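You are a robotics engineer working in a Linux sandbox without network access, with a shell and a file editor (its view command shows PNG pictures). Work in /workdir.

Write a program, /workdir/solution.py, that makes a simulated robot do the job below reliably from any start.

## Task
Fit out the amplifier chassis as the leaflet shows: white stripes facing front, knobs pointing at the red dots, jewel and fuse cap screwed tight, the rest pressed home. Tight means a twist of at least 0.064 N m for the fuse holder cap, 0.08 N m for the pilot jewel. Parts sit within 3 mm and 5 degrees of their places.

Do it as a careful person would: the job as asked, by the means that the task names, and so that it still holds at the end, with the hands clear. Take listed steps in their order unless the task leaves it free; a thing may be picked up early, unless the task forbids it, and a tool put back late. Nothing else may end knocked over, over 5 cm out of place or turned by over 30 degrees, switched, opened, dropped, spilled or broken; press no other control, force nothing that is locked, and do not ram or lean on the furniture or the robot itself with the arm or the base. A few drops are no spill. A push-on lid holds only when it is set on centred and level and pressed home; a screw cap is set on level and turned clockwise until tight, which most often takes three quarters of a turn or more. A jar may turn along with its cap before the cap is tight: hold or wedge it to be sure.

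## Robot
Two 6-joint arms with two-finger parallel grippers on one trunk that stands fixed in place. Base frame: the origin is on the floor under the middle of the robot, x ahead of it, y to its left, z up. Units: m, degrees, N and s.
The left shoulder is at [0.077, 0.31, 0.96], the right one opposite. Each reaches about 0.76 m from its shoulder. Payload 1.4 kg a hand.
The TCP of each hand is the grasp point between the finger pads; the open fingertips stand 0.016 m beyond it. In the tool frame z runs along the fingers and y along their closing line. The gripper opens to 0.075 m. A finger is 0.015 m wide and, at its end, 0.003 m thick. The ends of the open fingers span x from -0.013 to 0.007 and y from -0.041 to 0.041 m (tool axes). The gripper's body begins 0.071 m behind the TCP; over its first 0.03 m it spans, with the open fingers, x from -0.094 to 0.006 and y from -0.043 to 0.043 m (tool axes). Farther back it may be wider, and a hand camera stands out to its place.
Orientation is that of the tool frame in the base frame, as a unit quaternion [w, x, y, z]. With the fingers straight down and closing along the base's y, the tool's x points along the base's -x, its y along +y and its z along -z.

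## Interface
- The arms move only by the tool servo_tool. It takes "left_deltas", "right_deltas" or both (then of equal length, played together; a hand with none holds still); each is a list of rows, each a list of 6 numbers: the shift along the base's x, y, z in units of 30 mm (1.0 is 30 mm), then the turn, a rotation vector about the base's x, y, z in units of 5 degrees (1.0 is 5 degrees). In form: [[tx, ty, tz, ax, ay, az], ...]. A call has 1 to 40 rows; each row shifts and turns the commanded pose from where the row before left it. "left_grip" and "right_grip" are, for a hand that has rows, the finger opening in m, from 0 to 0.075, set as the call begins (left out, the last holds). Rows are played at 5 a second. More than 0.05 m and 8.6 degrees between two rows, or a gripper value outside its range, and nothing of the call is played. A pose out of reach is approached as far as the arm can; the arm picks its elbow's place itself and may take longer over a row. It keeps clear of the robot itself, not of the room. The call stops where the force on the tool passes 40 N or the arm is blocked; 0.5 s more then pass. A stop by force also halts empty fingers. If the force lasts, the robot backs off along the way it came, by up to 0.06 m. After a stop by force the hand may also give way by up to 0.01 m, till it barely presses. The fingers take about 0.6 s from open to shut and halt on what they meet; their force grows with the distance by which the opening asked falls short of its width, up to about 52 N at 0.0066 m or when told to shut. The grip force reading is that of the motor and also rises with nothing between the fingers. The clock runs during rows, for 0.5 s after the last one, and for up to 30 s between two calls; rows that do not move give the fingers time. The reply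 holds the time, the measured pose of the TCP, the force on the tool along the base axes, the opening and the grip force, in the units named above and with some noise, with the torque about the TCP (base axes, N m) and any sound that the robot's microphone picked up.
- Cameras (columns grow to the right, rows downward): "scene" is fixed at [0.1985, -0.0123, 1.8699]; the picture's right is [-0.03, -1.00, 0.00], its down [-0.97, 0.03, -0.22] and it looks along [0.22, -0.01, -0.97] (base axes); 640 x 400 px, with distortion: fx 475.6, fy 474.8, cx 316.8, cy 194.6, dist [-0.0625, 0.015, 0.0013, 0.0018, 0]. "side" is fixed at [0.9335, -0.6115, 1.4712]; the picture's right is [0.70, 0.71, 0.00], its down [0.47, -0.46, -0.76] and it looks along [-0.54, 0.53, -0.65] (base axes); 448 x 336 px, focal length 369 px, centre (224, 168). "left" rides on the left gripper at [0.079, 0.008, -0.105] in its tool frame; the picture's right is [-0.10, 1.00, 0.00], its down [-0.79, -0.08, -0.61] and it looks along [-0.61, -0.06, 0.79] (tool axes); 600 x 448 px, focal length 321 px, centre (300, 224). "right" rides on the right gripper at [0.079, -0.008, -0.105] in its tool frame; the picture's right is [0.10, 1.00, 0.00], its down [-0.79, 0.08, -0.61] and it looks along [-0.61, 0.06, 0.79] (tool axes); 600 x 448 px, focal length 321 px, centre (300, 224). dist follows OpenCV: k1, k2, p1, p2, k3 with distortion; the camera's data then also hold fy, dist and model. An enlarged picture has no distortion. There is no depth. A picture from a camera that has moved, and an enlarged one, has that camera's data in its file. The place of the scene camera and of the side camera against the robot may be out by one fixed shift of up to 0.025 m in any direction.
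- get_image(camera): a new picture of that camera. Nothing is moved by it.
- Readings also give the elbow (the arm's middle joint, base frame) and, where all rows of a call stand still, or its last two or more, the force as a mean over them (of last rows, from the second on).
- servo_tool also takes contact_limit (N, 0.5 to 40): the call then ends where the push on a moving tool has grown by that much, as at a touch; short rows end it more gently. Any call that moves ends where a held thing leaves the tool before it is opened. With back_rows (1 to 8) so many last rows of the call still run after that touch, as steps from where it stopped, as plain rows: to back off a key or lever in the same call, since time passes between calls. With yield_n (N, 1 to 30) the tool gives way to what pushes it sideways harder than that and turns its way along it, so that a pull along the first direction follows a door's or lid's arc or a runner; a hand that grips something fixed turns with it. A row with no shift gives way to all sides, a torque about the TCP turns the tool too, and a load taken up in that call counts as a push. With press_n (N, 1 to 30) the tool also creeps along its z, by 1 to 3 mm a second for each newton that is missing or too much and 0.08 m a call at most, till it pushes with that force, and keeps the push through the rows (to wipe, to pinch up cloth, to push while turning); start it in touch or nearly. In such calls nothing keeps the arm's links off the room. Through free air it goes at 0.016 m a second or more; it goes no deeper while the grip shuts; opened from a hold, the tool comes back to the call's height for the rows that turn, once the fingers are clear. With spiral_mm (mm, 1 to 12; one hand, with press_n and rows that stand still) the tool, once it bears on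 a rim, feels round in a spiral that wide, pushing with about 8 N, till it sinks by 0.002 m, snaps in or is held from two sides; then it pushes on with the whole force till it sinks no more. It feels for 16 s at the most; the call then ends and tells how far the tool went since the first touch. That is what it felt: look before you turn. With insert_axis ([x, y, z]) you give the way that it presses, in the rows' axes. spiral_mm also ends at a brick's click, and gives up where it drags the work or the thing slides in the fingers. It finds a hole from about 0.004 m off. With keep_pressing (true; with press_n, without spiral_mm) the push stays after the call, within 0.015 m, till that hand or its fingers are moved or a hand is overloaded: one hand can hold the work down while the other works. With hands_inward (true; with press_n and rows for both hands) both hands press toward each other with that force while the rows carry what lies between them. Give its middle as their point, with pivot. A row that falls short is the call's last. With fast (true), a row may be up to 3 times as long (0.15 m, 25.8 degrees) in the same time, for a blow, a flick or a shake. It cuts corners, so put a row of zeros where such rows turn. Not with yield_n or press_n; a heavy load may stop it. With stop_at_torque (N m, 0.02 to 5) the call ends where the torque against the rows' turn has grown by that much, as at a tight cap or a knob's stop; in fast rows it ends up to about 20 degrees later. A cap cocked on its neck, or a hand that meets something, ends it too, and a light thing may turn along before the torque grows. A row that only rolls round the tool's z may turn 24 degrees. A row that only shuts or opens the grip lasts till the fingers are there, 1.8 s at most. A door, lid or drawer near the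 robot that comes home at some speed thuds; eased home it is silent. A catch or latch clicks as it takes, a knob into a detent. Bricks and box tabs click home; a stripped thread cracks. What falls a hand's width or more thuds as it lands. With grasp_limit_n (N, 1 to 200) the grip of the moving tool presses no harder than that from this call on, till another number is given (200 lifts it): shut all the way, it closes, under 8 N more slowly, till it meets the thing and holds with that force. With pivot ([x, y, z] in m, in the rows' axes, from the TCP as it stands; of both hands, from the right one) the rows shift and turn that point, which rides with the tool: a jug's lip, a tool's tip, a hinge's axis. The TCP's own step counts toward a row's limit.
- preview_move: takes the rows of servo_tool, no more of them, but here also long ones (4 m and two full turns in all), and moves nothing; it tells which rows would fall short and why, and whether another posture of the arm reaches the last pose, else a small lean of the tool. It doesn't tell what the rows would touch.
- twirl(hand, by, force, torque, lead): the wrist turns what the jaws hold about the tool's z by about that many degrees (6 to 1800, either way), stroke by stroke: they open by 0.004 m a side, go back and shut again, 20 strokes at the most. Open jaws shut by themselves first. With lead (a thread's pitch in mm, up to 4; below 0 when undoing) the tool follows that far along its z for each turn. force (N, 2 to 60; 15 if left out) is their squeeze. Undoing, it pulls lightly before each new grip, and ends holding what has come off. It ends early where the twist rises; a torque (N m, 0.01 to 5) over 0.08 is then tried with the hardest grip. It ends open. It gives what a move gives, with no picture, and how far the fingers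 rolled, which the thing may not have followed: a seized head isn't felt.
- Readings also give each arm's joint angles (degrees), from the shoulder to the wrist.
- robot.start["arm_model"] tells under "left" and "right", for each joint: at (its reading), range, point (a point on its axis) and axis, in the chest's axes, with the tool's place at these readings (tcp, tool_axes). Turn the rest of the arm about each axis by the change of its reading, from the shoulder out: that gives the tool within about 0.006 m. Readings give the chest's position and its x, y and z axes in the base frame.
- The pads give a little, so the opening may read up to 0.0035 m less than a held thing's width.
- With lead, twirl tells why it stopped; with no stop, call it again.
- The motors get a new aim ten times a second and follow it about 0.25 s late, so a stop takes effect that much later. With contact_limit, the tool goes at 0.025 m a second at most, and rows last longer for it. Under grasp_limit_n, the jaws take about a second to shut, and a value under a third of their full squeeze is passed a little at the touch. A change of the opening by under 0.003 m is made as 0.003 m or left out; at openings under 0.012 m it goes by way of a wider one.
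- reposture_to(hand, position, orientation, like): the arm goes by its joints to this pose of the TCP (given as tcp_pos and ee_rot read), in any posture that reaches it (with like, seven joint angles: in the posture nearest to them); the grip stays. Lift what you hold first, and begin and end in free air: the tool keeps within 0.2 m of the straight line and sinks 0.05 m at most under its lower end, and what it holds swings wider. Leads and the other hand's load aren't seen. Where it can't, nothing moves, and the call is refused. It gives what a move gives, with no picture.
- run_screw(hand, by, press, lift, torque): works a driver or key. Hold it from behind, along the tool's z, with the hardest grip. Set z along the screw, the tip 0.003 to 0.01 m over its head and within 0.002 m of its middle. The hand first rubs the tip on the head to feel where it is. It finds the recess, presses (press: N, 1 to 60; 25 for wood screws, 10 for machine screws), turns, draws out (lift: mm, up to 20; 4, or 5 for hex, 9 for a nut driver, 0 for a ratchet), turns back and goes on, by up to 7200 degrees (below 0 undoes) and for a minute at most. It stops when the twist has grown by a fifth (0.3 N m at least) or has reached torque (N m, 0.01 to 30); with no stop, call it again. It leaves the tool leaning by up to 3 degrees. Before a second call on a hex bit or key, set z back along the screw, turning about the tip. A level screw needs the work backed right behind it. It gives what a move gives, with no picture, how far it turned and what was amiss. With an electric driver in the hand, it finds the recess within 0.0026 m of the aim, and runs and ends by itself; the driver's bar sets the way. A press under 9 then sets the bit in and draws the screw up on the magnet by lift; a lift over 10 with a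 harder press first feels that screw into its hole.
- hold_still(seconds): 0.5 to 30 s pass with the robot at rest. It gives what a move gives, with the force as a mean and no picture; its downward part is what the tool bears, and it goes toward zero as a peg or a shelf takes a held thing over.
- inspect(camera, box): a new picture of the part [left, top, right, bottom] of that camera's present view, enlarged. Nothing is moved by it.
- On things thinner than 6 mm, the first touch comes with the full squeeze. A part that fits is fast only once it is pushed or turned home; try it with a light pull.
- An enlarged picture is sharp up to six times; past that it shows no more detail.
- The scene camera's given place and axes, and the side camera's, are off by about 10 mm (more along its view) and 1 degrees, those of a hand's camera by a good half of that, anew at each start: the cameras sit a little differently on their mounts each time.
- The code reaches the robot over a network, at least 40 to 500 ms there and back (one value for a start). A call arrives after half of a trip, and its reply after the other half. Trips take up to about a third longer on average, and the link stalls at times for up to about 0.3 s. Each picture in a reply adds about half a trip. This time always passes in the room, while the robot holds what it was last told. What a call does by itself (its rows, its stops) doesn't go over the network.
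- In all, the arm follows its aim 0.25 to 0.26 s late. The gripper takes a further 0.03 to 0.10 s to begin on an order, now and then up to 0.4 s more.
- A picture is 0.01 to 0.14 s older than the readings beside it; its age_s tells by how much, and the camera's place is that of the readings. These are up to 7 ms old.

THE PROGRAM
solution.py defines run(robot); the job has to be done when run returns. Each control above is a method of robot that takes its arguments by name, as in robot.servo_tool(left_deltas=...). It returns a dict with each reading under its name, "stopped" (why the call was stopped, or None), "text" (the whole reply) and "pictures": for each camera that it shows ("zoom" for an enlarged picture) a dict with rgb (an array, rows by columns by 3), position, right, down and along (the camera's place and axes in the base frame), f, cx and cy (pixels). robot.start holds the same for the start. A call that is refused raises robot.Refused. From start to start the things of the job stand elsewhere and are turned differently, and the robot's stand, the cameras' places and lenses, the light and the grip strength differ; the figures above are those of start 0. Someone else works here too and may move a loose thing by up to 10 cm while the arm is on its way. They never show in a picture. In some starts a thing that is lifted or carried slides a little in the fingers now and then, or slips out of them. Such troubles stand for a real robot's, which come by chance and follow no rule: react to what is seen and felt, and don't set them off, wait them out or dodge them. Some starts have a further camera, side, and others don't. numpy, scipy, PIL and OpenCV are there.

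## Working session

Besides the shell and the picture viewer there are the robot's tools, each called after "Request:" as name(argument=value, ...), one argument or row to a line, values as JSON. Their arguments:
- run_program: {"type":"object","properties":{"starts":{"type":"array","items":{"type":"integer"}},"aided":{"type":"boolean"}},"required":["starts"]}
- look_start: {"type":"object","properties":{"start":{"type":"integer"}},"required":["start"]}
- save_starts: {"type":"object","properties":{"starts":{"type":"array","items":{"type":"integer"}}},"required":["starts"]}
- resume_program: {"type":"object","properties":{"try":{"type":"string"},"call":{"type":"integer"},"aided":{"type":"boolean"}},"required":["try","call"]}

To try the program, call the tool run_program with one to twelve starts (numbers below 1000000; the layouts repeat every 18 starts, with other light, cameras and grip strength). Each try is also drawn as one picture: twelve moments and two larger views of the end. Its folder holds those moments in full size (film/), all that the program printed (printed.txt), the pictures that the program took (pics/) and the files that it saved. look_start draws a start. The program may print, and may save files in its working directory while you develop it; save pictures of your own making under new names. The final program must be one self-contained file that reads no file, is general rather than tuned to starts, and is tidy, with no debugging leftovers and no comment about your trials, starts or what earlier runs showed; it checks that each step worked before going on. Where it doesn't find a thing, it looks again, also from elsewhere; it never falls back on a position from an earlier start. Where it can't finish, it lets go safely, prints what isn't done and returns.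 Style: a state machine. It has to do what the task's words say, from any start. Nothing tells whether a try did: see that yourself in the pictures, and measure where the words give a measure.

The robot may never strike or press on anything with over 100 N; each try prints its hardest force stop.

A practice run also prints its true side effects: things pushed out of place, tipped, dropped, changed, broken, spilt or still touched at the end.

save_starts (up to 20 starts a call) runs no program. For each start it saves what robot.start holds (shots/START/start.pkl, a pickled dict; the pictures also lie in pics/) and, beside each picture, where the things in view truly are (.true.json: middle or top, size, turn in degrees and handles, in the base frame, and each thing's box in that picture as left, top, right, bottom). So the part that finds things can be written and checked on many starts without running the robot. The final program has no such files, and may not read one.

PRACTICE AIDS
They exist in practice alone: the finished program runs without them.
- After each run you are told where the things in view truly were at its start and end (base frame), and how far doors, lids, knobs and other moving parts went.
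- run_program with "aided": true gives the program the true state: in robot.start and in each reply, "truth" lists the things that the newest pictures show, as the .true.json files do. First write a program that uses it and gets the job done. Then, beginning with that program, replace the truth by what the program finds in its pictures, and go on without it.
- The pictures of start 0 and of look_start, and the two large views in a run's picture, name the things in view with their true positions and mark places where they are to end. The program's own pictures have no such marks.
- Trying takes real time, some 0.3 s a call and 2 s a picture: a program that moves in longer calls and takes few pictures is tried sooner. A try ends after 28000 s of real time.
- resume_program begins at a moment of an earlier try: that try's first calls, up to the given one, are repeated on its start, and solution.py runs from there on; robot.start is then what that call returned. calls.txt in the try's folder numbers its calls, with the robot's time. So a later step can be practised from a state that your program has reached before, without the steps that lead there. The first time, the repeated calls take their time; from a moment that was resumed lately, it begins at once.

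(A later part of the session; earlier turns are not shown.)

```bash
cd /workdir && cat src/00_head.py src/10_kin.py src/20_view.py
```

```text
"""Fit out the amplifier chassis in the order of the leaflet.

All poses are 4 x 4 matrices in the frame of the chassis: origin in the middle of its top plate,
x to the back, y to the left, z up. The lettering on the plate ties every camera, and through the
hand cameras both arms, to that frame. Lengths are in metres and angles in radians.
"""
import base64
import zlib
from dataclasses import dataclass, field

import cv2
import numpy as np
from scipy.optimize import least_squares

MM = 1e-3
DEG = np.pi / 180
UP = np.array([0.0, 0.0, 1.0])
SIDES = {"left": 1, "right": -1}


class Trouble(Exception):
    """A step did not work out; the state machine looks again and goes on from what it sees."""


class Stopped(Trouble):
    """The robot cut a move short."""


def trace(*args):  #DEV
    pass  #DEV


def record(*args, **more):  #DEV
    pass  #DEV


# ---------------------------------------------------------------------------------------------
# Rigid motions
# ---------------------------------------------------------------------------------------------

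def unit(v):
    return v / np.maximum(np.linalg.norm(v, axis=-1, keepdims=True), 1e-12)


def wrap(angle):
    return (angle + np.pi) % (2 * np.pi) - np.pi


def length(v):
    return np.linalg.norm(v, axis=-1)


def rotation(vector):
    vector = np.asarray(vector, float)
    angle = length(vector)[..., None, None]
    skew = np.cross(np.eye(3), unit(vector)[..., None, :])
    return np.eye(3) + np.sin(angle) * skew + (1 - np.cos(angle)) * skew @ skew


def rotation_vector(matrix):
    skew = np.array([matrix[2, 1] - matrix[1, 2], matrix[0, 2] - matrix[2, 0], matrix[1, 0] - matrix[0, 1]]) / 2
    sine = np.linalg.norm(skew)
    return skew * np.arctan2(sine, (np.trace(matrix[:3, :3]) - 1) / 2) / max(sine, 1e-12)


def frame(axes=np.eye(3), origin=(0, 0, 0)):
    """Pose(s) from axes (as columns) and origin."""
    axes, origin = np.asarray(axes, float), np.asarray(origin, float)
    pose = np.zeros(np.broadcast_shapes(axes.shape[:-2], origin.shape[:-1]) + (4, 4))
    pose[..., :3, :3], pose[..., :3, 3], pose[..., 3, 3] = axes, origin, 1
    return pose


def turn(axis, angle):
    """Pose(s) of a turn about the axis with that index."""
    angle = np.asarray(angle, float)
    pose = np.tile(np.eye(4), angle.shape + (1, 1))
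    i, j = (axis + 1) % 3, (axis + 2) % 3
    pose[..., i, i] = pose[..., j, j] = np.cos(angle)
    pose[..., j, i], pose[..., i, j] = np.sin(angle), -np.sin(angle)
    return pose


def shift(x=0.0, y=0.0, z=0.0):
    return frame(origin=np.stack(np.broadcast_arrays(x, y, z), -1))


def nudge(six):
    """Pose from a shift and a rotation vector."""
    return frame(rotation(six[3:]), six[:3])


def invert(pose):
    axes = np.swapaxes(pose[..., :3, :3], -1, -2)
    return frame(axes, -(axes @ pose[..., :3, 3:])[..., 0])


def carry(pose, points):
    """Points given in the frame of the pose(s), in the outer frame."""
    points = np.asarray(points, float)
    moved = points @ np.swapaxes(pose[..., :3, :3], -1, -2)
    return moved + (pose[..., :3, 3] if points.ndim == 1 else pose[..., None, :3, 3])


def gap(start, end):
    """Shift and rotation vector, both in the outer axes, that lead from one pose to another."""
    return np.r_[end[:3, 3] - start[:3, 3], rotation_vector(end[:3, :3] @ start[:3, :3].T)]


def advance(pose, six):
    """The pose after a shift and a turn about its own origin, both in the outer axes."""
    return frame(rotation(six[..., 3:]) @ pose[..., :3, :3], pose[..., :3, 3] + six[..., :3])


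def heading(pose):
    return np.arctan2(pose[..., 1, 0], pose[..., 0, 0])


# ---------------------------------------------------------------------------------------------
# Kinematics of one arm, from the point where its first axis is level with the shoulder
# ---------------------------------------------------------------------------------------------

SHOULDER, UPPER_ARM, WRIST, PALM, TCP_OFFSET = 0.02, 0.264, 0.074, 0.1663, 0.044
FOREARM, FOREARM_CRANK = np.hypot(0.245, 0.06), np.arctan2(0.06, 0.245)
# Joints: swivel, shoulder, elbow (0 = stretched), wrist pitch, wrist yaw, roll.
JOINT_LOW = np.array([-110, -40, 0, -88, -88, -118]) * DEG
JOINT_HIGH = np.array([110, 118, 161, 88, 88, 118]) * DEG
STIFFNESS = np.array([80, 80, 80, 10, 10, 10])
MOST_GIVE = np.array([10, 11, 10, 11, 11, 11]) * DEG


def link_frames(q):
    """Frames of the six links and of the tool for joint angles q."""
    swivel = turn(2, q[..., 0])
    upper = swivel @ shift(x=SHOULDER) @ turn(1, q[..., 1])
    fore = upper @ shift(z=UPPER_ARM) @ turn(1, q[..., 2])
    pitch = fore @ shift(z=FOREARM) @ turn(1, q[..., 3] + FOREARM_CRANK)
    yaw = pitch @ shift(z=WRIST) @ turn(0, -q[..., 4])
    roll = yaw @ turn(2, q[..., 5])
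    return swivel, upper, fore, pitch, yaw, roll, roll @ shift(TCP_OFFSET, 0, PALM)


def forward(q):
    return link_frames(q)[-1]


def inverse(tool):
    """Joint angles (elbow up) for tool poses; the elbow angle is below 0 where they are too far."""
    x, z = tool[..., :3, 0], tool[..., :3, 2]
    centre = tool[..., :3, 3] - PALM * z - TCP_OFFSET * x
    swivel = np.arctan2(centre[..., 1], centre[..., 0])
    out = np.stack([np.cos(swivel), np.sin(swivel), 0 * swivel], -1)
    dip = np.arctan2(-z[..., 2], (z * out).sum(-1))
    yaw = np.arcsin(np.clip(out[..., 0] * z[..., 1] - out[..., 1] * z[..., 0], -1, 1))
    reach = np.hypot(centre[..., 0], centre[..., 1]) - WRIST * np.cos(dip) - SHOULDER
    height = centre[..., 2] + WRIST * np.sin(dip)
    cosine = (reach ** 2 + height ** 2 - UPPER_ARM ** 2 - FOREARM ** 2) / (2 * UPPER_ARM * FOREARM)
    elbow = np.where(cosine > 1, 1 - cosine, np.arccos(np.clip(cosine, -1, 1)))
    shoulder = np.arctan2(reach, height) - np.arctan2(FOREARM * np.sin(elbow), UPPER_ARM + FOREARM * np.cos(elbow))
    pitch = wrap(dip + np.pi / 2 - shoulder - elbow - FOREARM_CRANK)
    level = -out * np.sin(dip)[..., None] - UP * np.cos(dip)[..., None]
    roll = np.arctan2((np.cross(level, x) * z).sum(-1), (level * x).sum(-1))
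    return np.stack([swivel, shoulder, elbow, pitch, yaw, roll], -1)


def jacobian(q):
    """The tool's shift and turn (rows) for a turn of each joint (columns)."""
    *links, tool = link_frames(q)
    axes = [links[0][..., :3, 2], *[link[..., :3, 1] for link in links[1:4]], -links[4][..., :3, 0], links[5][..., :3, 2]]
    return np.stack([np.concatenate([np.cross(axis, (tool - link)[..., :3, 3]), axis], -1)
                     for axis, link in zip(axes, links)], -1)


def joint_room(q):
    """The least angle between the joints and their limits; a nearly stretched elbow counts as one."""
    room = np.minimum(q - JOINT_LOW, JOINT_HIGH - q)
    room[..., 2] = np.minimum((q[..., 2] - 8 * DEG) / 2, room[..., 2])
    room[..., 4] -= 8 * DEG
    return room.min(-1)


def gravity_torques(q):
    """Rough torque of the links' weight on each joint, in N m."""
    links = link_frames(q)
    weights = [(1, 13.0, (0, 0, 0.13)), (2, 10.0, (0, 0, 0.125)), (3, 4.4, (0, 0, 0.037)),
               (4, 4.0, (0, 0, 0.02)), (5, 6.4, (0.004, 0, 0.07))]
    axes = [links[0][..., :3, 2], *[link[..., :3, 1] for link in links[1:4]], -links[4][..., :3, 0], links[5][..., :3, 2]]
    torques = np.zeros(q.shape)
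    for link, weight, centre in weights:
        at = carry(links[link], centre)
        for joint in range(1, link + 1):
            lever = at - links[joint][..., :3, 3]
            torques[..., joint] += weight * (lever[..., 0] * axes[joint][..., 1] - lever[..., 1] * axes[joint][..., 0])
    return torques


class ArmModel:
    """How the true arm differs from its readings, fitted to sightings of the chassis.

    The 30 numbers: the arm's base, the joints' zeros, the camera's mount, the joints' give under
    the arm's weight and their play under it.
    """
    MEAN = np.r_[np.zeros(18), np.array([0, .07, 0, .3, .25, 0, 0, 0, 0, .04, .07, .14]) * DEG]
    SPREAD = np.r_[.04, .04, .03, np.array([1.2, 1.2, 2.5, 1.2, 1, 1, 1.5, 2, 2]) * DEG, .003, .003, .005,
                   np.array([.5, .5, .5, .001, .03, .05, .15, .2, .001, .001, .001, .001, .03, .04, .05]) * DEG]
    BACKLASH = np.array([.095, 0, 0, 0, .03, .02]) * DEG

    def __init__(self, base, mount):
        self.nominal_base, self.nominal_mount = base, mount
        self.values = self.MEAN.copy()
        self.sightings = []

    @property
    def base(self):
        return self.nominal_base @ nudge(self.values[:6])

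    @property
    def mount(self):
        return self.nominal_mount @ nudge(self.values[12:18])

    def joint_error(self, torques):
        return self.values[6:12] + self.values[18:24] * torques + self.values[24:] * np.tanh(torques / .05)

    def tool(self, q, lag=0.0):
        """True tool pose at the motor angles q, the links lagging by `lag` within their backlash."""
        return self.base @ forward(q - lag + self.joint_error(gravity_torques(q)))

    def motor_angles(self, tool, exact=True):
        q = inverse(invert(self.base) @ tool)
        rough = q - self.values[6:12]
        return q - self.joint_error(gravity_torques(rough)) if exact else rough

    def learn(self, q, lag, camera, covariance):
        """Takes in a true pose of the hand camera, with its covariance in the camera's own axes."""
        noise = np.diag(np.r_[[.3 * MM] * 3, [.05 * DEG] * 3] ** 2)
        weight = np.linalg.cholesky(np.linalg.inv(covariance + noise)).T
        self.sightings.append((q - lag, gravity_torques(q), invert(camera), weight))
        angles, torques, seen, weights = map(np.array, zip(*self.sightings[:16], *self.sightings[16:][-50:]))

        def misfit(scaled):
            self.values = self.MEAN + scaled * self.SPREAD
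            off = seen @ self.base @ forward(angles + self.joint_error(torques)) @ self.mount
            six = np.c_[off[:, :3, 3], (off[:, [2, 0, 1], [1, 2, 0]] - off[:, [1, 2, 0], [2, 0, 1]]) / 2]
            errors = (weights @ six[..., None]).ravel()
            return np.r_[errors / (1 + (errors / 3) ** 2) ** .25, scaled]

        misfit(least_squares(misfit, (self.values - self.MEAN) / self.SPREAD, max_nfev=12, ftol=1e-3).x)


# ---------------------------------------------------------------------------------------------
# Pictures, and where they were taken from
# ---------------------------------------------------------------------------------------------

@dataclass
class View:
    """A pinhole picture. The pose's axes are the picture's right, its down and its line of sight."""
    rgb: np.ndarray
    focal: float
    centre: np.ndarray
    pose: np.ndarray

    @classmethod
    def of(cls, picture):
        axes = np.array([picture["right"], picture["down"], picture["along"]], float).T
        left, _, right = np.linalg.svd(axes)
        return cls(picture["rgb"], picture["f"], np.array([picture["cx"], picture["cy"]]) - .5,
                   frame(left @ right, picture["position"]))

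    def at(self, pose):
        return View(self.rgb, self.focal, self.centre, pose)

    @property
    def size(self):
        return np.array(self.rgb.shape[1::-1])

    @property
    def eye(self):
        return self.pose[:3, 3]

    @property
    def matrix(self):
        """The 3 x 4 projection matrix."""
        lens = np.array([[self.focal, 0, self.centre[0]], [0, self.focal, self.centre[1]], [0, 0, 1]])
        return lens @ invert(self.pose)[:3]

    def depth(self, points):
        return (np.asarray(points) - self.eye) @ self.pose[:3, 2]

    def project(self, points):
        local = (np.asarray(points) - self.eye) @ self.pose[:3, :3]
        return local[..., :2] / np.maximum(local[..., 2:], 1e-3) * self.focal + self.centre

    def shows(self, pixels, border=0):
        return ((pixels >= border) & (pixels <= self.size - 1 - border)).all(-1)

    def on_level(self, pixels, height):
        """Where the rays through these pixels meet the level plane at that height."""
        flat = (np.asarray(pixels, float) - self.centre) / self.focal
        rays = flat @ self.pose[:3, :2].T + self.pose[:3, 2]
        return self.eye + rays * (height - self.eye[2]) / rays[..., 2:]

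    def paint(self, mask, points, value):
        """Sets the mask where it shows the convex hull of the points."""
        hull = cv2.convexHull(np.clip(self.project(points), -2e4, 2e4).round().astype(np.int32))
        cv2.fillConvexPoly(mask, hull, value)

    def homography(self, other):
        """Maps this view's pixels to those of another one that is taken from the same place."""
        return other.matrix[:, :3] @ np.linalg.inv(self.matrix[:, :3])


def top_view(eye, height, low, high, resolution):
    """An empty view from `eye` that maps a level rectangle to scale, x up and y to the left."""
    pose = frame([[0, -1, 0], [-1, 0, 0], [0, 0, -1]], eye)
    size = np.ceil((np.array(high) - low)[::-1] * resolution).astype(int)
    centre = (np.array(high) - eye[:2])[::-1] * resolution
    return View(np.zeros((size[1], size[0], 3), np.uint8), resolution * (eye[2] - height), centre, pose)


def stitch(target, tiles):
    """Fills a view from others that are taken from the same place; what none shows stays black."""
    for tile in tiles:
        mapping, size = target.homography(tile), tuple(target.size)
        picture = cv2.warpPerspective(tile.rgb, mapping, size, flags=cv2.WARP_INVERSE_MAP | cv2.INTER_CUBIC,
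                                      borderMode=cv2.BORDER_REPLICATE)
        shown = cv2.warpPerspective(np.ones(tile.rgb.shape[:2], np.uint8), mapping, size,
                                    flags=cv2.WARP_INVERSE_MAP | cv2.INTER_NEAREST) > 0
        target.rgb[shown] = np.maximum(picture[shown], 1)
    return target


# The lettering and the dial dots on the top plate: one bit a pixel, 4 pixels a millimetre.
LETTERING = """
@@LETTERING@@
"""


class Lettering:
    """Finds where a picture was taken from by the lettering on the chassis."""
    TO_PLATE = np.array([[0, -.25 * MM, 99.875 * MM], [-.25 * MM, 0, 179.875 * MM], [0, 0, 0], [0, 0, 1]])
    DOT = 28

    def __init__(self):
        bits = np.frombuffer(zlib.decompress(base64.b64decode(LETTERING)), np.uint8)
        ink = np.unpackbits(bits).reshape(800, 1440)
        self.ink = ink.astype(np.float32)
        self.patches = []
        for x, y, w, h, _ in cv2.connectedComponentsWithStats(cv2.dilate(ink, np.ones((3, 13), np.uint8)))[2][1:]:
            if w < 40:
                self.patches.append((x + (w - self.DOT) // 2, y + (h - self.DOT) // 2, self.DOT, self.DOT))
            else:
                count = round(w / 55)
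                self.patches += [(x + i * w // count, y - 4, w // count, h + 8) for i in range(count)]
        self.points = np.array([self.TO_PLATE[:3] @ [x + w / 2 - .5, y + h / 2 - .5, 1] for x, y, w, h in self.patches])

    def guesses(self, view, span, rolls, scales):
        """Poses near the view's own at which the lettering as a whole lines up, the best first."""
        shrink = min(1.0, 600 * view.depth((-.03, 0, 0)) / view.focal)
        grey = cv2.resize(view.rgb[..., 1], None, fx=shrink, fy=shrink, interpolation=cv2.INTER_AREA).astype(np.float32)
        paper = cv2.morphologyEx(grey, cv2.MORPH_CLOSE, np.ones((4, 4), np.uint8))
        ground = cv2.erode(paper, np.ones((7, 7), np.uint8))
        marks = np.minimum((paper - grey) / (paper + 30), .25) * (ground > .7 * paper) * (ground > 60)
        marks = cv2.GaussianBlur(marks, (0, 0), 1.5)
        marks -= cv2.GaussianBlur(marks, (0, 0), 6)
        focal, soft = view.focal * shrink, cv2.GaussianBlur(self.ink, (0, 0), 3)
        rim, found = int(span * focal), []
        canvas = np.array([[shrink, 0, rim + (shrink - 1) / 2], [0, shrink, rim + (shrink - 1) / 2], [0, 0, 1]])
        for roll in rolls:
            for scale in scales:
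                pose = shift(*(scale - 1) * view.eye) @ turn(2, roll) @ view.pose
                model = cv2.warpPerspective(soft, canvas @ view.at(pose).matrix @ self.TO_PLATE,
                                            (grey.shape[1] + 2 * rim, grey.shape[0] + 2 * rim))
                model = cv2.GaussianBlur(model, (0, 0), 1.2)
                score = cv2.matchTemplate(model, marks, cv2.TM_CCORR) / np.sqrt((model ** 2).sum() + 1e-6)
                for _ in range(3):
                    _, best, _, (u, v) = cv2.minMaxLoc(score)
                    cv2.circle(score, (u, v), 6, 0, -1)
                    middle = view.at(pose).project((-.03, 0, 0))
                    rays = unit(np.c_[(middle + np.array([[0, 0], [rim - u, rim - v]]) / shrink - view.centre) / view.focal, [1, 1]])
                    found.append((best, pose @ frame(rotation(np.cross(rays[1], rays[0])))))
        return [pose for _, pose in sorted(found, key=lambda item: -item[0])]

    def match(self, view, grey, radius, least):
        """Points of the plate and their pixels, sought within `radius` quarter millimetres."""
        mapping = view.matrix @ self.TO_PLATE
        points, pixels = [], []
        for point, (x, y, w, h) in zip(self.points, self.patches):
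            corners = np.array([[x, y, 1], [x + w, y, 1], [x, y + h, 1], [x + w, y + h, 1]]) @ mapping.T
            if corners[:, 2].min() < .02 or (w == self.DOT and radius > 16):
                continue
            corners = corners[:, :2] / corners[:, 2:]
            if not view.shows(corners).all():
                continue
            steps = np.array([(corners[1] - corners[0]) / w, (corners[2] - corners[0]) / h])
            blur = np.maximum(.8 * np.sqrt(np.diag(np.linalg.inv(steps @ steps.T))), .8)
            if blur.max() > (6 if w == self.DOT else 9):
                continue
            model = cv2.GaussianBlur(self.ink[y - 16:y + h + 16, x - 16:x + w + 16], (0, 0), blur[0], sigmaY=blur[1])
            window = cv2.warpPerspective(grey, mapping @ [[1, 0, x - radius], [0, 1, y - radius], [0, 0, 1.0]],
                                         (w + 2 * radius, h + 2 * radius), flags=cv2.WARP_INVERSE_MAP | cv2.INTER_CUBIC,
                                         borderMode=cv2.BORDER_REPLICATE)
            score = cv2.matchTemplate(window, -model[16:-16, 16:-16], cv2.TM_CCOEFF_NORMED)
            _, best, _, (u, v) = cv2.minMaxLoc(score)
            if best > least and 0 < u < 2 * radius and 0 < v < 2 * radius:
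                off = np.array([u + peak_offset(score[v, u - 1:u + 2]), v + peak_offset(score[v - 1:v + 2, u])]) - radius
                points.append(point)
                pixels.append(view.project(point + self.TO_PLATE[:3, :2] @ off))
        return np.array(points), np.array(pixels)

    def refine(self, view, spread, wide=True):
        """The view's true pose, its covariance in the camera's axes and the number of marks seen.

        `spread` tells how far the view's own pose may be off, as a distance and an angle.
        """
        grey = view.rgb[..., 1].astype(np.float32)
        spread, six = np.repeat(spread, 3), np.zeros(6)
        rounds = [(36, 3, .5), (20, 2, .6), (10, .7, .7), (6, .4, .8)]
        for radius, tolerance, least in rounds[0 if wide else 1:]:
            points, pixels = self.match(view.at(view.pose @ nudge(six)), grey, radius, least)
            if len(points) < 4:
                return None

            def misfit(six):
                errors = (view.at(view.pose @ nudge(six)).project(points) - pixels).ravel() / tolerance
                return np.r_[np.sign(errors) * np.sqrt(np.log1p(errors ** 2)), six / spread]

            fit = least_squares(misfit, six, x_scale=[.2, .2, .2, 1, 1, 1], max_nfev=25, ftol=1e-4)
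            six = fit.x
        agreeing = int((np.abs(fit.fun[:-6]).reshape(-1, 2).max(1) < 1.2).sum())
        if agreeing < max(4, .7 * len(points)):
            return None
        return view.pose @ nudge(six), np.linalg.inv(fit.jac.T @ fit.jac), agreeing

    def locate(self, view, span, rolls, scales, spread):
        """As refine, for a view whose pose may be off by the angle `span`."""
        for pose in self.guesses(view, span, rolls, scales)[:10]:
            found = self.refine(view.at(pose), spread)
            if found and found[2] >= 24:
                return found
        return None


def peak_offset(three):
    """Where the parabola through three scores peaks, from the middle one."""
    return .5 * (three[0] - three[2]) / min(three[0] - 2 * three[1] + three[2], -1e-9)
```

```bash
cd /workdir && cat src/30_room.py src/40_parts.py
```

```text
# ---------------------------------------------------------------------------------------------
# What stands in the arms' way
# ---------------------------------------------------------------------------------------------

TABLE, TRAY = -58 * MM, -42 * MM


@dataclass
class Solid:
    """A box, widened all round its own z by a radius; a cylinder is such a box without width."""
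    pose: np.ndarray
    half: np.ndarray
    radius: float = 0.0

    @classmethod
    def box(cls, low, high, pose=np.eye(4)):
        low, high = np.array(low) * MM, np.array(high) * MM
        return cls(pose @ shift(*(low + high) / 2), (high - low) / 2)

    @classmethod
    def cylinder(cls, pose, radius, foot, top):
        return cls(pose @ shift(z=(foot + top) / 2), np.array([0, 0, (top - foot) / 2]), radius)

    def moved(self, motion):
        return Solid(motion @ self.pose, self.half, self.radius)

    def distance(self, points):
        x, y, z = np.moveaxis(np.abs((points - self.pose[:3, 3]) @ self.pose[:3, :3]) - self.half, -1, 0)
        side = np.hypot(np.maximum(x, 0), np.maximum(y, 0)) + np.minimum(np.maximum(x, y), 0) - self.radius
        return np.hypot(np.maximum(side, 0), np.maximum(z, 0)) + np.minimum(np.maximum(side, z), 0)

    def corners(self, margin=0.0):
        signs = np.array([(x, y, z) for x in (-1, 1) for y in (-1, 1) for z in (-1, 1)])
        rim = (self.radius + margin) * np.c_[np.cos(np.arange(12) * 30 * DEG), np.sin(np.arange(12) * 30 * DEG), np.zeros(12)]
        return carry(self.pose, ((signs * (self.half + (0, 0, margin)))[:, None] + rim).reshape(-1, 3))

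    def top(self):
        return carry(self.pose, self.half * [(1, 1, 1), (1, -1, 1), (-1, -1, 1), (-1, 1, 1)])

    def bounds(self):
        axes = np.abs(self.pose[:3, :3])
        reach = axes @ self.half + self.radius * np.hypot(axes[:, 0], axes[:, 1])
        return self.pose[:3, 3] - reach, self.pose[:3, 3] + reach


def clearance(balls, solids, horizon=.02):
    """The least distance, up to the horizon, between each set of balls (x, y, z, radius) and the solids."""
    flat = balls.reshape(-1, 4)
    least = np.full(len(flat), float(horizon))
    if len(flat):
        low, high = (flat[:, :3] - flat[:, 3:] - horizon).T.copy(), (flat[:, :3] + flat[:, 3:] + horizon).T.copy()
        lowest, highest = low.min(1), high.max(1)
        for solid in solids:
            start, end = solid.bounds()
            if (lowest < end).all() and (highest > start).all():
                near = np.flatnonzero((low[2] < end[2]) & (low[1] < end[1]) & (high[1] > start[1])
                                      & (low[0] < end[0]) & (high[0] > start[0]))
                least[near] = np.minimum(least[near], solid.distance(flat[near, :3]) - flat[near, 3])
    return least.reshape(balls.shape[:-1]).min(-1, initial=horizon)


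def carry_balls(poses, balls):
    centres = carry(poses, balls[..., :3])
    return np.concatenate([centres, np.broadcast_to(balls[..., 3:], centres.shape[:-1] + (1,))], -1)


# Balls that fill a finger (y from its pad outwards) and the rest of the hand, in the tool's frame.
FINGER = MM * np.array([(x, radius, z, radius) for z, radius, row in [
    (14.5, 1.5, (5.5, 1, -3.5)), (11, 2, (5, -7)), (7, 2.5, (4.5, -3, -10)), (-1, 3.5, (3.5, -7, -17)),
    (-11, 5, (2, -12, -25)), (-23, 7, (0, -17, -34)), (-38, 11, (-4, -26, -48)), (-55, 14, (-7, -32, -57, -82)),
] for x in row])
BODY = MM * np.array([(x, y, -73, 19) for x in (-9, -34, -59, -83) for y in (-26, 0, 26)] + [
    (-44, 0, -105, 35), (-44, 0, -135, 35), (-44, 0, -166, 44), (5, 0, -122, 15), (30, 0, -125, 15),
    (56, 0, -128, 15), (88, 0, -128, 26), (80, 0, -112, 21)])
FINGERTIP = 16 * MM


def finger_balls(opening):
    finger = FINGER + np.multiply.outer(opening, [(0, .5, 0, 0)])
    return np.concatenate([finger, finger * (1, -1, 1, 1)], -2)


def arm_balls(base, q):
    """Balls along the upper arm, the forearm and the wrist."""
    _, upper, fore, pitch, *_ = link_frames(q)
    rows = [(upper, (0, .09, .18), .06), (fore, (0, .06, .12, .18), .055), (pitch, (0, .06), .05)]
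    return np.concatenate([carry_balls(base @ link, np.array([(0, 0, z, radius) for z in heights]))
                           for link, heights, radius in rows], -2)


# The chassis: where its sockets are, how high they stand and how wide they are.
OCTAL_SOCKETS = [(60, 50), (60, -12), (60, -74), (-12, 125)]
NOVAL_SOCKETS = [(-2, 20), (-2, -43), (-2, -106)]
SHAFTS = [(-62, -12), (-62, -74), (-62, -136)]
PILOT, FUSE_HOLDER = (-62, 75), (-68, 150)
TABLE_TOP = Solid.box((-275, -700, -200), (250, 700, -58))
PLATE = Solid.box((-100, -180, -58), (100, 180, 0))
LEAFLET = Solid.box((0, -215, 0), (100, 215, 400), shift(.128, 0, TABLE) @ turn(1, 15 * DEG))
FITTINGS = [Solid.box((27, 93, 0), (97, 173, 62)), Solid.box((33, -174, 0), (91, -117, 50))] + [
    Solid.cylinder(shift(x * MM, y * MM), radius * MM, 0, height * MM) for places, radius, height in [
        (OCTAL_SOCKETS, 17, 12.5), (NOVAL_SOCKETS, 11.2, 9), (SHAFTS, 4, 14), ([PILOT], 8, 10), ([FUSE_HOLDER], 7, 10),
    ] for x, y in places]
CHASSIS = [TABLE_TOP, PLATE, LEAFLET] + FITTINGS


# ---------------------------------------------------------------------------------------------
# The parts: what they look like. A part's frame has its origin in the middle of its foot and z
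# along its axis; its stripe faces -x, and a knob points along x.
# ---------------------------------------------------------------------------------------------

# Colours against that of the top plate, as logarithms: brightness, red over green and green over
# blue, each with its spread; last, the share of the pixels that show the surroundings instead.
MATERIALS = {
    "table": ((-.27, .15, .25), (.11, .04, .05), 0),
    "shaded table": ((-.55, .19, .32), (.22, .05, .06), 0),
    "tray": ((-.35, -.16, -.16), (.11, .04, .035), .1),
    "shaded tray": ((-.6, -.18, -.16), (.2, .04, .04), 0),
    "plate": ((-.1, 0, .01), (.18, .025, .03), 0),
    "black": ((-1.45, -.02, -.02), (.35, .1, .1), .1),
    "brown": ((-.9, .46, .28), (.35, .11, .13), .1),
    "blue": ((-.9, -.45, -.56), (.3, .14, .15), .1),
    "red": ((-.95, 1.2, -.07), (.3, .35, .07), .1),
    "wine": ((-1.15, .72, -.04), (.35, .2, .07), .1),
    "white": ((-.03, 0, -.04), (.2, .035, .04), .1),
    "silver": ((-.1, -.01, -.04), (.3, .06, .08), .3),
    "chrome": ((-.7, .06, .05), (.5, .1, .14), .4),
    "anode": ((-.95, .03, .02), (.35, .05, .06), .15),
    "glass": ((-1, .08, .12), (.35, .1, .14), .4),
}
GROUND = {"table": .3, "shaded table": .2, "tray": .2, "shaded tray": .15}
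NAMES = list(MATERIALS)
CIRCLE = np.exp(2j * np.pi * np.arange(32) / 32)


def polygon(half, step=3.0):
    """Points round a polygon, as complex numbers, from the corners of its left half."""
    corners = [complex(x, y) for x, y in half] + [complex(x, -y) for x, y in reversed(half)]
    return np.concatenate([np.linspace(a, b, int(np.ceil(abs(b - a) / step)), endpoint=False)
                           for a, b in zip(corners, corners[1:] + corners[:1])])


def loft(*rows, section=CIRCLE, step=3.0):
    """Faces and edges of a body; each row (height, radius, material) in millimetres ends one band.

    A face is its middle, its normal times its area, and its material. An edge is its middle, its
    span, the normals on its two sides, whether it always shows, and its material.
    """
    rings, materials, seams = [(rows[0][0], 0)], [], []
    for z, radius, material in [*rows, (rows[-1][0], 0, rows[-1][2])]:
        count = int(np.ceil(np.hypot(z - rings[-1][0], radius - rings[-1][1]) / step))
        rings += list(np.linspace(rings[-1], (z, radius), count + 1)[1:])
        materials += [NAMES.index(material.rstrip("|"))] * count
        seams += [material] * count
    heights, radii = np.array(rings).T[..., None]
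    here = MM * np.stack(np.broadcast_arrays(radii * section.real, radii * section.imag, heights), -1)
    beside = np.roll(here, -1, 1)
    areas = np.cross(beside[1:] - here[:-1], here[1:] - beside[:-1]) / 2
    normals = unit(areas)
    materials = np.broadcast_to(np.array(materials)[:, None, None], areas.shape[:2] + (1,))
    faces = np.concatenate([(here[1:] + here[:-1] + beside[1:] + beside[:-1]) / 4, areas, materials], -1)
    edges = []
    seams = (np.array(seams[1:]) != np.array(seams[:-1]))[:, None, None]
    for start, end, one, other, seam, material in [
            (here[:-1], here[1:], normals, np.roll(normals, 1, 1), False, materials),
            (here[1:-1], beside[1:-1], normals[1:], normals[:-1], seams, materials[1:])]:
        sharp = seam | ((one * other).sum(-1, keepdims=True) < .8)
        edges.append(np.concatenate([(start + end) / 2, end - start, one, other, sharp, material], -1).reshape(-1, 14))
    edges = np.vstack(edges)
    return faces.reshape(-1, 7), edges[edges[:, 13] != NAMES.index("anode")]


def disc(z, radius):
    """A thin mica disc in a tube: only its rim shows."""
    return np.zeros((0, 7)), loft((z, radius, "white"), (z + .1, 0, "white"), step=99)[1]


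class Kind:
    """A kind of part, in millimetres.

    `bodies` are what it looks like, `bulk` and `opaque` cylinders (foot, top, radius) that it fills and
    that can't be seen through, `mark` its most telling material and where that is, and `holds` the
    heights at which it can be gripped, with its width there.
    """

    def __init__(self, name, bodies, bulk, opaque, mark, holds):
        self.name, self.mark, self.holds = name, mark, MM * np.array(holds)
        self.faces, self.edges = (np.vstack(arrays) for arrays in zip(*bodies))
        self.length, self.radius = MM * bulk[-1][1], MM * max(radius for *_, radius in bulk)
        self.bulk, self.opaque = ([Solid.cylinder(np.eye(4), MM * radius, MM * foot, MM * top) for foot, top, radius in rows]
                                  for rows in (bulk, opaque))
        self.profile = MM * np.array([(z, radius) for foot, top, radius in bulk
                                      for z in np.linspace(foot, top, 2 + int(top - foot) // 4)])

    def solids(self, pose):
        return [solid.moved(pose) for solid in self.bulk]

    @property
    def balls(self):
        """Balls that fill the part."""
        heights = np.linspace(.6 * self.radius, self.length - .6 * self.radius, 1 + int(self.length / self.radius))
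        return np.array([(0, 0, z, 1.15 * self.radius) for z in heights])

    def middle(self, pose):
        return carry(pose, (0, 0, self.length / 2))

    def flipped(self, pose):
        return pose @ shift(z=self.length) @ turn(1, np.pi)


RECTIFIER = Kind("rectifier tube", [
    loft((0, 4.2, "black"), (11, 4.2, "black"), (11, 15.8, "brown"), (33, 15.8, "brown"), (33, 14.3, "brown"),
         (47, 18.4, "glass"), (93, 18.4, "glass"), (102.5, 15, "chrome"), (107.5, 8, "chrome"), (109, 0, "chrome")),
    loft((46, 8, "anode"), (88, 8, "anode")), disc(45, 15.5), disc(89.3, 15.5),
], [(0, 11, 4.2), (11, 43, 16), (43, 99, 18.5), (99, 109, 13)], [(11, 33, 15.8), (46, 88, 7), (93, 102, 15)], ("brown", 22),
    [(22, 31.6), (58, 36.8), (70, 36.8), (83, 36.8)])
POWER = Kind("power tube", [
    loft((0, 4.2, "black"), (11, 4.2, "black"), (11, 15.8, "black"), (33, 15.8, "black"), (33, 14.2, "black"),
         (73.5, 14.2, "glass"), (83.5, 11.5, "chrome"), (88, 6, "chrome"), (89, 0, "chrome")),
    loft((46, 6.5, "anode"), (69, 6.5, "anode")), disc(45, 12), disc(69.7, 12),
], [(0, 11, 4.2), (11, 33, 16), (33, 80, 14.3), (80, 89, 10)], [(11, 33, 15.8), (46, 69, 6), (73.5, 83, 12)], ("black", 22),
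    [(23, 31.6), (48, 28.4), (57, 28.4), (66, 28.4)])
PREAMP = Kind("preamp tube", [
    loft((7, 8.5, "glass"), (9, 10.3, "glass"), (45, 10.3, "glass"), (51, 8, "chrome"), (54.3, 1.5, "chrome"),
         (57, 1.2, "glass")),
    loft((19.5, 4.8, "anode"), (37.5, 4.8, "anode")), disc(18.7, 8.5), disc(38.3, 8.5),
], [(0, 7, 4), (7, 50, 10.4), (50, 57, 4)], [(19.5, 37.5, 4.5), (45, 51, 8.5)], ("anode", 28.5),
    [(20, 20.6), (29, 20.6), (38, 20.6)])
SHIELD = Kind("tube shield", [
    loft((.2, 12, "anode"), (0, 13.4, "silver"), (8, 13.4, "silver"), (11, 13.4, "silver|"), (60.5, 13.4, "silver"),
         (62, 13.2, "silver|"), (62, 5, "silver"), (62, 0, "chrome")),
], [(0, 62, 13.5)], [(0, 62, 13.4)], ("silver", 31), [(12, 26.8), (26, 26.8), (40, 26.8), (52, 26.8)])
CAPACITOR = Kind("can capacitor", [
    loft((0, 4.2, "black"), (10, 4.2, "black"), (10, 17.4, "blue"), (77.8, 17.4, "blue"), (80, 15.7, "blue"),
         (80, 13.5, "blue"), (80, 0, "white")),
], [(0, 10, 4.2), (10, 80, 17.5)], [(10, 79, 17.2)], ("blue", 45), [(36, 34.8), (52, 34.8), (68, 34.8)])
BULB = Kind("pilot bulb", [
    loft((0, 4.5, "chrome"), (9, 4.5, "chrome"), (9, 6, "white"), (20, 6, "white"), (24, 4.4, "white"), (26, 1.5, "white")),
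], [(0, 9, 4.5), (9, 26, 6)], [(9, 22, 5.5)], ("white", 18), [(15, 12), (17.5, 12), (20, 12)])
FUSE = Kind("mains fuse", [
    loft((0, 3.1, "chrome"), (6, 3.1, "chrome"), (26.5, 3.1, "glass"), (32, 3.1, "chrome")),
], [(0, 32, 3.1)], [(26, 32, 3)], ("chrome", 29), [(16, 6.2), (23, 6.2), (26.5, 6.2), (29.5, 6.2)])
CAP = Kind("fuse holder cap", [
    loft((0, 9.7, "black"), (18.7, 9.7, "black"), (20, 8.6, "black")),
], [(0, 20, 9.5)], [(0, 19, 9.3)], ("black", 10), [(10, 19), (14, 19)])
JEWEL = Kind("pilot jewel", [
    loft((.2, 9, "black"), (0, 11.8, "chrome"), (12, 11.8, "chrome"), (12, 10.3, "chrome"), (24, 10.3, "red"),
         (29.5, 7.7, "red"), (31.5, 4, "red"), (32, 0, "red")),
], [(0, 12, 12), (12, 32, 10.3)], [(0, 12, 11.8), (12, 26, 9.5)], ("red", 21), [(8, 23.6), (11, 23.6), (20, 20.6)])
KNOB = Kind("pointer knob", [
    loft((0, 10.5, "wine"), (4, 10.5, "wine")),
    loft((5.5, 1, "wine"), (18, 1, "wine"), section=polygon([(16.3, 1), (-1, 5.5), (-16, 4.5)])),
    loft((18.2, 1, "white"), (18.3, 1, "white"), section=polygon([(15.7, .95), (-2.2, .95)])),
], [(0, 4, 10.5), (4, 18, 6)], [(0, 4, 10.5), (4, 18, 4)], ("wine", 11), [(12, 12), (15, 12)])
TRAY_KIND = Kind("tray", [loft((15.9, 1, "tray"), (16, 1, "tray"), section=polygon([(137.5, 92.5), (-137.5, 92.5)], 8), step=.1)],
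                 [(0, 16, 1)], [], ("tray", 16), [])
KINDS = {kind.name: kind for kind in (CAPACITOR, RECTIFIER, POWER, SHIELD, JEWEL, KNOB, PREAMP, CAP, BULB, FUSE)}  #DEV
```

```bash
cd /workdir && cat src/45_sight.py src/55_bench.py
```

```text
# ---------------------------------------------------------------------------------------------
# Finding parts in pictures
# ---------------------------------------------------------------------------------------------

def hidden(points, eye, solids, balls=()):
    """Which of the points the solids or the balls hide from the eye."""
    rays = unit(eye - points)
    probes = points[:, None] + rays[:, None] * 1.5 * MM * 1.18 ** np.arange(30)[:, None]
    blocked = clearance(np.concatenate([probes, 0 * probes[..., :1]], -1), solids, 0) < -.4 * MM
    if len(balls):
        toward = balls[:, :3] - points[:, None]
        ahead = np.clip((toward * rays[:, None]).sum(-1), 0, length(eye - points)[:, None] - .04)
        blocked |= (length(toward - ahead[..., None] * rays[:, None]) < balls[:, 3] + 1.5 * MM).any(1)
    return blocked


class Picture:
    """A view, prepared for matching: its edges, and the odds of each material against the bare ground."""

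    def __init__(self, view, white, balls=()):
        self.view, self.balls, self.maps = view, balls, {}
        self.shown = cv2.erode(view.rgb.any(-1).astype(np.uint8), np.ones((5, 5), np.uint8)).astype(np.float32)
        logs = np.log(cv2.GaussianBlur(view.rgb.astype(np.float32), (0, 0), .8) / np.float32(white) + .05)
        self.colours = logs @ np.float32([[1 / 3, 1, 0], [1 / 3, -1, 1], [1 / 3, 0, -1]])
        slopes = cv2.Sobel(self.colours, -1, 1, 0, scale=1 / 8) + 1j * cv2.Sobel(self.colours, -1, 0, 1, scale=1 / 8)
        doubled = (slopes ** 2).sum(-1)
        doubled *= self.shown / (np.abs(doubled) + np.float32(.03 ** 2))
        self.edges = np.dstack([doubled.real, doubled.imag])
        plate = np.full_like(self.shown, .01)
        view.paint(plate, PLATE.top(), .6)
        self.ground = sum(share * self.density(name) for name, share in GROUND.items()) + plate * self.density("plate") + .05

    def density(self, name):
        mean, spread, _ = map(np.float32, MATERIALS[name])
        return (1 + (((self.colours - mean) / spread) ** 2).sum(-1) / 6) ** -4.5 / np.float32(14 * spread.prod())

    def edge_map(self, blur):
        if blur not in self.maps:
            sharp = cv2.GaussianBlur(self.edges, (0, 0), blur)
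            self.maps[blur] = (sharp - cv2.GaussianBlur(sharp, (0, 0), 2.5 * blur)) * (1 + .6 * blur)
        return self.maps[blur]

    def odds(self, name):
        if name not in self.maps:
            share = MATERIALS[name][2]
            self.maps[name] = np.clip(np.log(share + (1 - share) * self.density(name) / self.ground), -2, 2) * self.shown / 2
        return self.maps[name]

    def read(self, image, points):
        pixels = self.view.project(points).astype(np.float32)
        return cv2.remap(image, pixels, None, cv2.INTER_LINEAR)


class Look:
    """What a picture should show of a part near some pose: stretches of edge and patches of material."""

    def __init__(self, picture, kind, pose, solids=None, patches=150):
        self.picture, view = picture, picture.view
        eye = carry(invert(pose), view.eye)
        self.scale = view.focal / max(view.depth(kind.middle(pose)), .03)

        areas = np.maximum((kind.faces[:, 3:6] * unit(eye - kind.faces[:, :3])).sum(1), 0)
        chosen = np.searchsorted(np.cumsum(areas), (np.arange(patches) + .5) * areas.sum() / patches)
        faces = kind.faces[chosen]
        rays = unit(eye - kind.edges[:, :3])
        one, other = (kind.edges[:, 6:9] * rays).sum(1) > 0, (kind.edges[:, 9:12] * rays).sum(1) > 0
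        edges = kind.edges[(one != other) | (one & (kind.edges[:, 12] > 0))]

        points = np.vstack([faces[:, :3], edges[:, :3]])
        outer = ~hidden(points, eye, kind.opaque)
        placed = carry(pose, points)
        pixels = view.project(placed)
        seen = outer & view.shows(pixels, 2) & (picture.read(picture.shown, placed[None])[0] > .9)
        if solids is not None:
            seen[seen] = ~hidden(placed[seen], view.eye, solids, picture.balls)
        self.share = seen[:patches].sum() / max(outer[:patches].sum(), 1)
        self.faces, self.patch = faces[seen[:patches]], areas.sum() / patches
        edges = edges[seen[patches:]]
        spans = (view.project(carry(pose, edges[:, :3] + edges[:, 3:6])) - pixels[patches:][seen[patches:]]) @ (1, 1j)
        weights = -spans ** 2 / np.maximum(np.abs(spans), 1e-6) / self.scale
        self.points, self.weights = edges[:, :3], np.c_[weights.real, weights.imag]
        self.span, self.area = np.abs(weights).sum(), len(self.faces) * self.patch

    def edge_support(self, poses, blur):
        """The length of the part's edges that the picture bears out, at each of these poses."""
        if not len(self.points):
            return np.zeros(len(poses))
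        image = self.picture.edge_map(2 ** int(np.clip(np.log2(blur * self.scale) + .5, 0, 3)))
        return np.einsum("nmk,mk->n", self.picture.read(image, carry(poses, self.points)), self.weights)

    def colour_support(self, poses):
        """The area of the part that has the right colours, less that which has wrong ones."""
        support = np.zeros(len(poses))
        for material in np.unique(self.faces[:, 6]):
            points = carry(poses, self.faces[self.faces[:, 6] == material, :3])
            support += self.picture.read(self.picture.odds(NAMES[int(material)]), points).sum(1)
        return support * self.patch


@dataclass
class Match:
    """A fitted pose, with how well edges and colours agree (up to about 1) and how much was in sight."""
    pose: np.ndarray
    score: float
    edges: float
    colours: float
    share: float


def fit(kind, guess, spread, pictures, solids=(), rest=None, colour=100.0, rounds=4):
    """The pose near the guess that suits the pictures best.

    Each row of `spread` is a shift and a turn about the part's middle by which the guess may be off.
    `rest`, if given, lowers poses onto what lies under them.
    """
    random = np.random.default_rng(0)
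    spread, middle = np.asarray(spread, float), shift(z=kind.length / 2)
    mean, root = np.zeros(len(spread)), np.eye(len(spread))

    def poses(draws):
        moved = advance(guess @ middle, draws @ spread) @ invert(middle)
        return rest(moved) if rest else moved

    for stage in range(rounds):
        looks = [Look(picture, kind, poses(mean[None])[0], solids) for picture in pictures]
        for _ in range(3):
            draws = mean + np.vstack([0 * mean, random.normal(size=(150 if stage else 600, len(mean))) @ root])
            tried = poses(draws)
            blur = .3 * np.sqrt(carry(tried, [(0, 0, 0), (0, 0, kind.length)])[..., :2].var(0).sum() / 4)
            scores = sum(look.edge_support(tried, blur) + colour * look.colour_support(tried) for look in looks)
            scores -= 2 * MM * (draws ** 2).sum(1) + (2.5 * kind.middle(tried)[:, 2] if rest else 0)
            best = draws[np.argsort(-scores)[:20]]
            mean = best[:3].mean(0)
            root = np.linalg.cholesky(.8 * (best - mean).T @ (best - mean) / len(best) + .2 * root.T @ root).T
    return judge(kind, poses(mean[None])[0], pictures, solids, colour)


def judge(kind, pose, pictures, solids=(), colour=100.0, blur=.3 * MM):
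    looks = [Look(picture, kind, pose, solids) for picture in pictures]
    edges = sum(look.edge_support(pose[None], blur)[0] for look in looks)
    colours = sum(look.colour_support(pose[None])[0] for look in looks)
    return Match(pose, edges + colour * colours, edges / max(sum(look.span for look in looks), 1e-6),
                 colours / max(sum(look.area for look in looks), 1e-9), max(look.share for look in looks))


def upright(pose):
    return abs(pose[2, 2]) > .9


def level(points, floors):
    """The height of what lies under each point: the table or one of these boxes."""
    heights = np.full(points.shape[:-1], TABLE)
    for floor in floors:
        over = (np.abs((points - floor.pose[:3, 3]) @ floor.pose[:3, :2]) < floor.half[:2] - 1.5 * MM).all(-1)
        heights[over] = np.maximum(heights[over], floor.pose[2, 3] + floor.half[2])
    return heights


def lowered(kind, poses, floors):
    """The poses, lowered or raised till the part touches what lies under it."""
    axis = poses[..., None, None, :3, 2]
    across = unit(np.cross(axis, (1e-6, 0, 1)))
    angles = np.array([-50, -25, 0, 25, 50])[:, None] * DEG
    under = np.cos(angles) * np.cross(axis, across) + np.sin(angles) * across
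    points = poses[..., None, None, :3, 3] + axis * kind.profile[:, None, :1] + under * kind.profile[:, None, 1:]
    return shift(z=(level(points, floors) - points[..., 2]).max((-1, -2))) @ poses


def freedom(kind, pose, distance, angle):
    """The ways in which a resting part may be off a pose, for `fit`."""
    rows = [(distance, 0, 0, 0, 0, 0), (0, distance, 0, 0, 0, 0)]
    if not upright(pose):
        rows.append((0, 0, 0, *unit(np.cross(pose[:3, 2], UP)) * angle * (1.3 if kind is SHIELD else .2)))
    if not upright(pose) or kind is KNOB:
        rows.append((0, 0, 0, 0, 0, angle))
    return rows


def rough_scores(kind, poses, picture, bare):
    """Colour support of many poses at once, where the mask `bare` is set, regardless of what hides what."""
    areas = length(kind.faces[:, 3:6])
    faces = kind.faces[np.searchsorted(np.cumsum(areas), (np.arange(144) + .5) * areas.sum() / 144)]
    rays = unit(carry(invert(poses), picture.view.eye))
    scores = np.zeros(len(poses))
    for material in np.unique(faces[:, 6]):
        own = faces[faces[:, 6] == material]
        odds = picture.read(cv2.blur(picture.odds(NAMES[int(material)]) * bare, (3, 3)), carry(poses, own[:, :3]))
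        scores += (odds * np.maximum(rays @ unit(own[:, 3:6]).T, 0)).sum(1)
    return scores


def candidates(kind, picture, bare, floors):
    """Resting poses of a part that the picture suggests, the likeliest first."""
    view, (material, height) = picture.view, kind.mark
    scale = view.focal / view.depth(view.on_level(view.size / 2, TABLE))
    marks = cv2.GaussianBlur(np.maximum(picture.odds(material), 0) * bare, (0, 0), .5 * kind.radius * scale)
    step = max(1, round(.3 * kind.radius * scale))
    coarse = marks[::step, ::step]
    order = np.argsort(-coarse.ravel())[:400]
    pixels = step * np.c_[order % coarse.shape[1], order // coarse.shape[1]][coarse.ravel()[order] > .08]
    if not len(pixels):
        return []
    yaws = turn(2, np.arange(0, 360, 15) * DEG)
    stances = [*(yaws if kind is KNOB else yaws[:1]), *(yaws @ turn(1, 90 * DEG) if kind is not KNOB else ())]
    poses = []
    for stance in stances:
        rise = max(stance[2, 2] * height * MM, kind.radius)
        ground = level(view.on_level(pixels, TRAY + rise), floors)
        spots = view.on_level(pixels, ground[:, None] + rise)
        poses.append(shift(*spots.T) @ stance @ shift(z=-height * MM))
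    poses = np.concatenate(poses)
    poses = poses[np.argsort(-rough_scores(kind, poses, picture, bare))[:2000]]
    middles, chosen = kind.middle(poses), []
    while len(poses) and len(chosen) < 4:
        chosen.append(poses[0])
        others = (length(middles - middles[0]) > kind.length / 2) | (np.abs(poses[:, :3, 2] @ poses[0, :3, 2]) < .7)
        poses, middles = poses[others], middles[others]
    return chosen


def fit_resting(kind, guess, pictures, solids, floors, distance=4 * MM, angle=10 * DEG):
    """Fits a part that stands or lies on something, trying it also the other ways round."""
    def rest(poses):
        return lowered(kind, poses, floors)

    match = fit(kind, guess, freedom(kind, guess, distance, angle), pictures, solids, rest)
    if kind is KNOB:
        turned = match.pose @ turn(2, np.arange(20, 350, 20) * DEG)
        turned = max(turned, key=lambda pose: judge(kind, pose, pictures, solids, blur=MM).score)
    elif kind is SHIELD or (kind in (PREAMP, FUSE, CAP) and not upright(guess)):
        turned = kind.flipped(match.pose)
    else:
        return match
    other = fit(kind, turned, freedom(kind, turned, 4 * MM, angle), pictures, solids, rest)
    return max(match, other, key=lambda found: found.score)


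# ---------------------------------------------------------------------------------------------
# The bench: where everything is
# ---------------------------------------------------------------------------------------------

# Where a part's foot is when it stands in a hole of the left or the right tray, in that tray's frame.
TRAY_HOLES = {
    RECTIFIER: [(0, x, y, 5) for x in (94, 14) for y in (-45, 45)],
    POWER: [(0, x, y, 5) for x in (94, 14) for y in (-45, 45)],
    CAPACITOR: [(0, x, y, 6) for x in (94, 14) for y in (-45, 45)],
    PREAMP: [(0, -75.5, y, 10) for y in (-60, 0, 60)],
    FUSE: [(1, -25.4, 60, 5)],
    BULB: [(1, -25.4, -20, 7)],
}
COUNTS = {CAPACITOR: 1, RECTIFIER: 1, POWER: 2, SHIELD: 3, JEWEL: 1, KNOB: 3, PREAMP: 3, CAP: 1, BULB: 1, FUSE: 1}


@dataclass(eq=False)
class Part:
    """One part, with the close pictures that show it where it is and the tool poses that failed to take it.

    It has no pose while it is carried or lost.
    """
    kind: Kind
    pose: np.ndarray = None
    pictures: list = field(default_factory=list)
    failures: list = field(default_factory=list)

    def moved(self, pose):
        self.pose, self.pictures = pose, []


@dataclass(eq=False)
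class Socket:
    """Where a part goes, and how high its foot is as it meets the rim, when it may be let go and when it is home."""
    kind: Kind
    x: float
    y: float
    rim: float
    free: float
    home: float
    part: Part = None
    done: bool = False

    def pose(self, height):
        return shift(self.x, self.y, height)


def leaflet():
    """The sockets in the order of the leaflet."""
    steps = [(RECTIFIER, OCTAL_SOCKETS[:1], 12.5, 2, 1), (POWER, OCTAL_SOCKETS[1:3], 12.5, 2, 1),
             (PREAMP, NOVAL_SOCKETS, 9, 3, 2), (SHIELD, NOVAL_SOCKETS, 56, 3, 1),
             (BULB, [PILOT], 10, 2, 1), (FUSE, [FUSE_HOLDER], 10, -4, -12), (CAPACITOR, OCTAL_SOCKETS[3:], 12.5, 2, 1),
             (JEWEL, [PILOT], 10, 7, 4), (CAP, [FUSE_HOLDER], 10, 7, 4), (KNOB, SHAFTS, 13.5, 4, 3)]
    return [Socket(kind, *MM * np.array([*place, *heights])) for kind, places, *heights in steps for place in places]


def plausible(match):
    return match.share > .3 and match.edges > .08 and match.edges + .3 * match.colours > .2


class Bench:
    def __init__(self):
        self.trays = [shift(-.097, .305 * side, TABLE) for side in SIDES.values()]
        self.parts = [Part(kind) for kind, count in COUNTS.items() for _ in range(count)]
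        self.clutter = []

    @property
    def floors(self):
        return [Solid.box((-137.5, -92.5, 0), (137.5, 92.5, 16), tray) for tray in self.trays] + [PLATE]

    def part_solids(self, but=None):
        parts = [part for part in self.parts if part is not but and part.pose is not None]
        return [solid for part in parts for solid in part.kind.solids(part.pose)]

    def solids(self, but=None):
        """Everything but one part."""
        return CHASSIS + self.floors[:2] + self.clutter + self.part_solids(but)

    def find_trays(self, picture):
        for index, tray in enumerate(self.trays):
            for reach in (1, 10):
                spread = reach * np.diag([.005, .005, 0, 0, 0, .015])[[0, 1, 5]]
                match = fit(TRAY_KIND, tray, spread, [picture], CHASSIS, colour=30, rounds=6)
                if match.edges > .22:
                    self.trays[index] = match.pose
                    break

    def bare(self, picture):
        """A mask of where the picture shows the table, the trays or the top plate, if not a part still sought."""
        view = picture.view
        mask = np.zeros(picture.shown.shape, np.float32)
        view.paint(mask, TABLE_TOP.top(), 1)
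        for floor in self.floors:
            view.paint(mask, floor.corners(1.5 * MM), 0)
            view.paint(mask, floor.top(), 1)
        labels = [Solid.box((-137, -52, 16), (-118, 52, 16), tray) for tray in self.trays]
        sheets = [LEAFLET.moved(shift(y=y)) for y in (-.035, .035)]
        for solid in FITTINGS + sheets + labels + self.part_solids():
            view.paint(mask, solid.corners(MM), 0)
        for *centre, radius in picture.balls:
            if view.depth(centre) > .05:
                cv2.circle(mask, view.project(centre).astype(int), int(1.2 * radius * view.focal / view.depth(centre)), 0, -1)
        return mask * picture.shown

    def find_clutter(self, picture):
        """Notes whatever else lies on the table, such as the plugs of the test leads, as low boxes."""
        mask = ((picture.ground < .2) & (self.bare(picture) > 0)).astype(np.uint8)
        for floor in self.floors:
            picture.view.paint(mask, floor.corners(8 * MM), 0)
        mask = cv2.morphologyEx(mask, cv2.MORPH_OPEN, np.ones((9, 9), np.uint8))
        self.clutter = []
        for outline in cv2.findContours(mask, cv2.RETR_EXTERNAL, cv2.CHAIN_APPROX_SIMPLE)[0]:
            points = picture.view.on_level(outline[:, 0], TABLE + 5 * MM)[:, :2]
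            middle, size, angle = cv2.minAreaRect(points.astype(np.float32))
            if min(size) < .02:
                self.clutter.append(Solid(shift(*middle, TABLE) @ turn(2, angle * DEG), np.r_[np.array(size) / 2, 9 * MM]))

    def search(self, part, picture):
        """The best match in the picture for a part whose pose is not known."""
        kind, solids = part.kind, self.solids()
        options = [fit_resting(kind, guess, [picture], solids, self.floors)
                   for guess in candidates(kind, picture, self.bare(picture), self.floors)]
        holes = [self.trays[tray] @ shift(*MM * np.array(place)) for tray, *place in TRAY_HOLES.get(kind, ())]
        for hole in holes:
            match = judge(kind, hole, [picture], solids, blur=MM)
            if match.share > .3 and match.colours > -.1:
                match = fit(kind, hole, freedom(kind, hole, .5 * MM, 0), [picture], solids, rounds=2)
                if plausible(match):
                    match.score += .03
                    options = [other for other in options if length(other.pose[:2, 3] - hole[:2, 3]) > .015] + [match]
        self.options = options  #DEV
        return max(filter(plausible, options), key=lambda match: match.score, default=None)
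```

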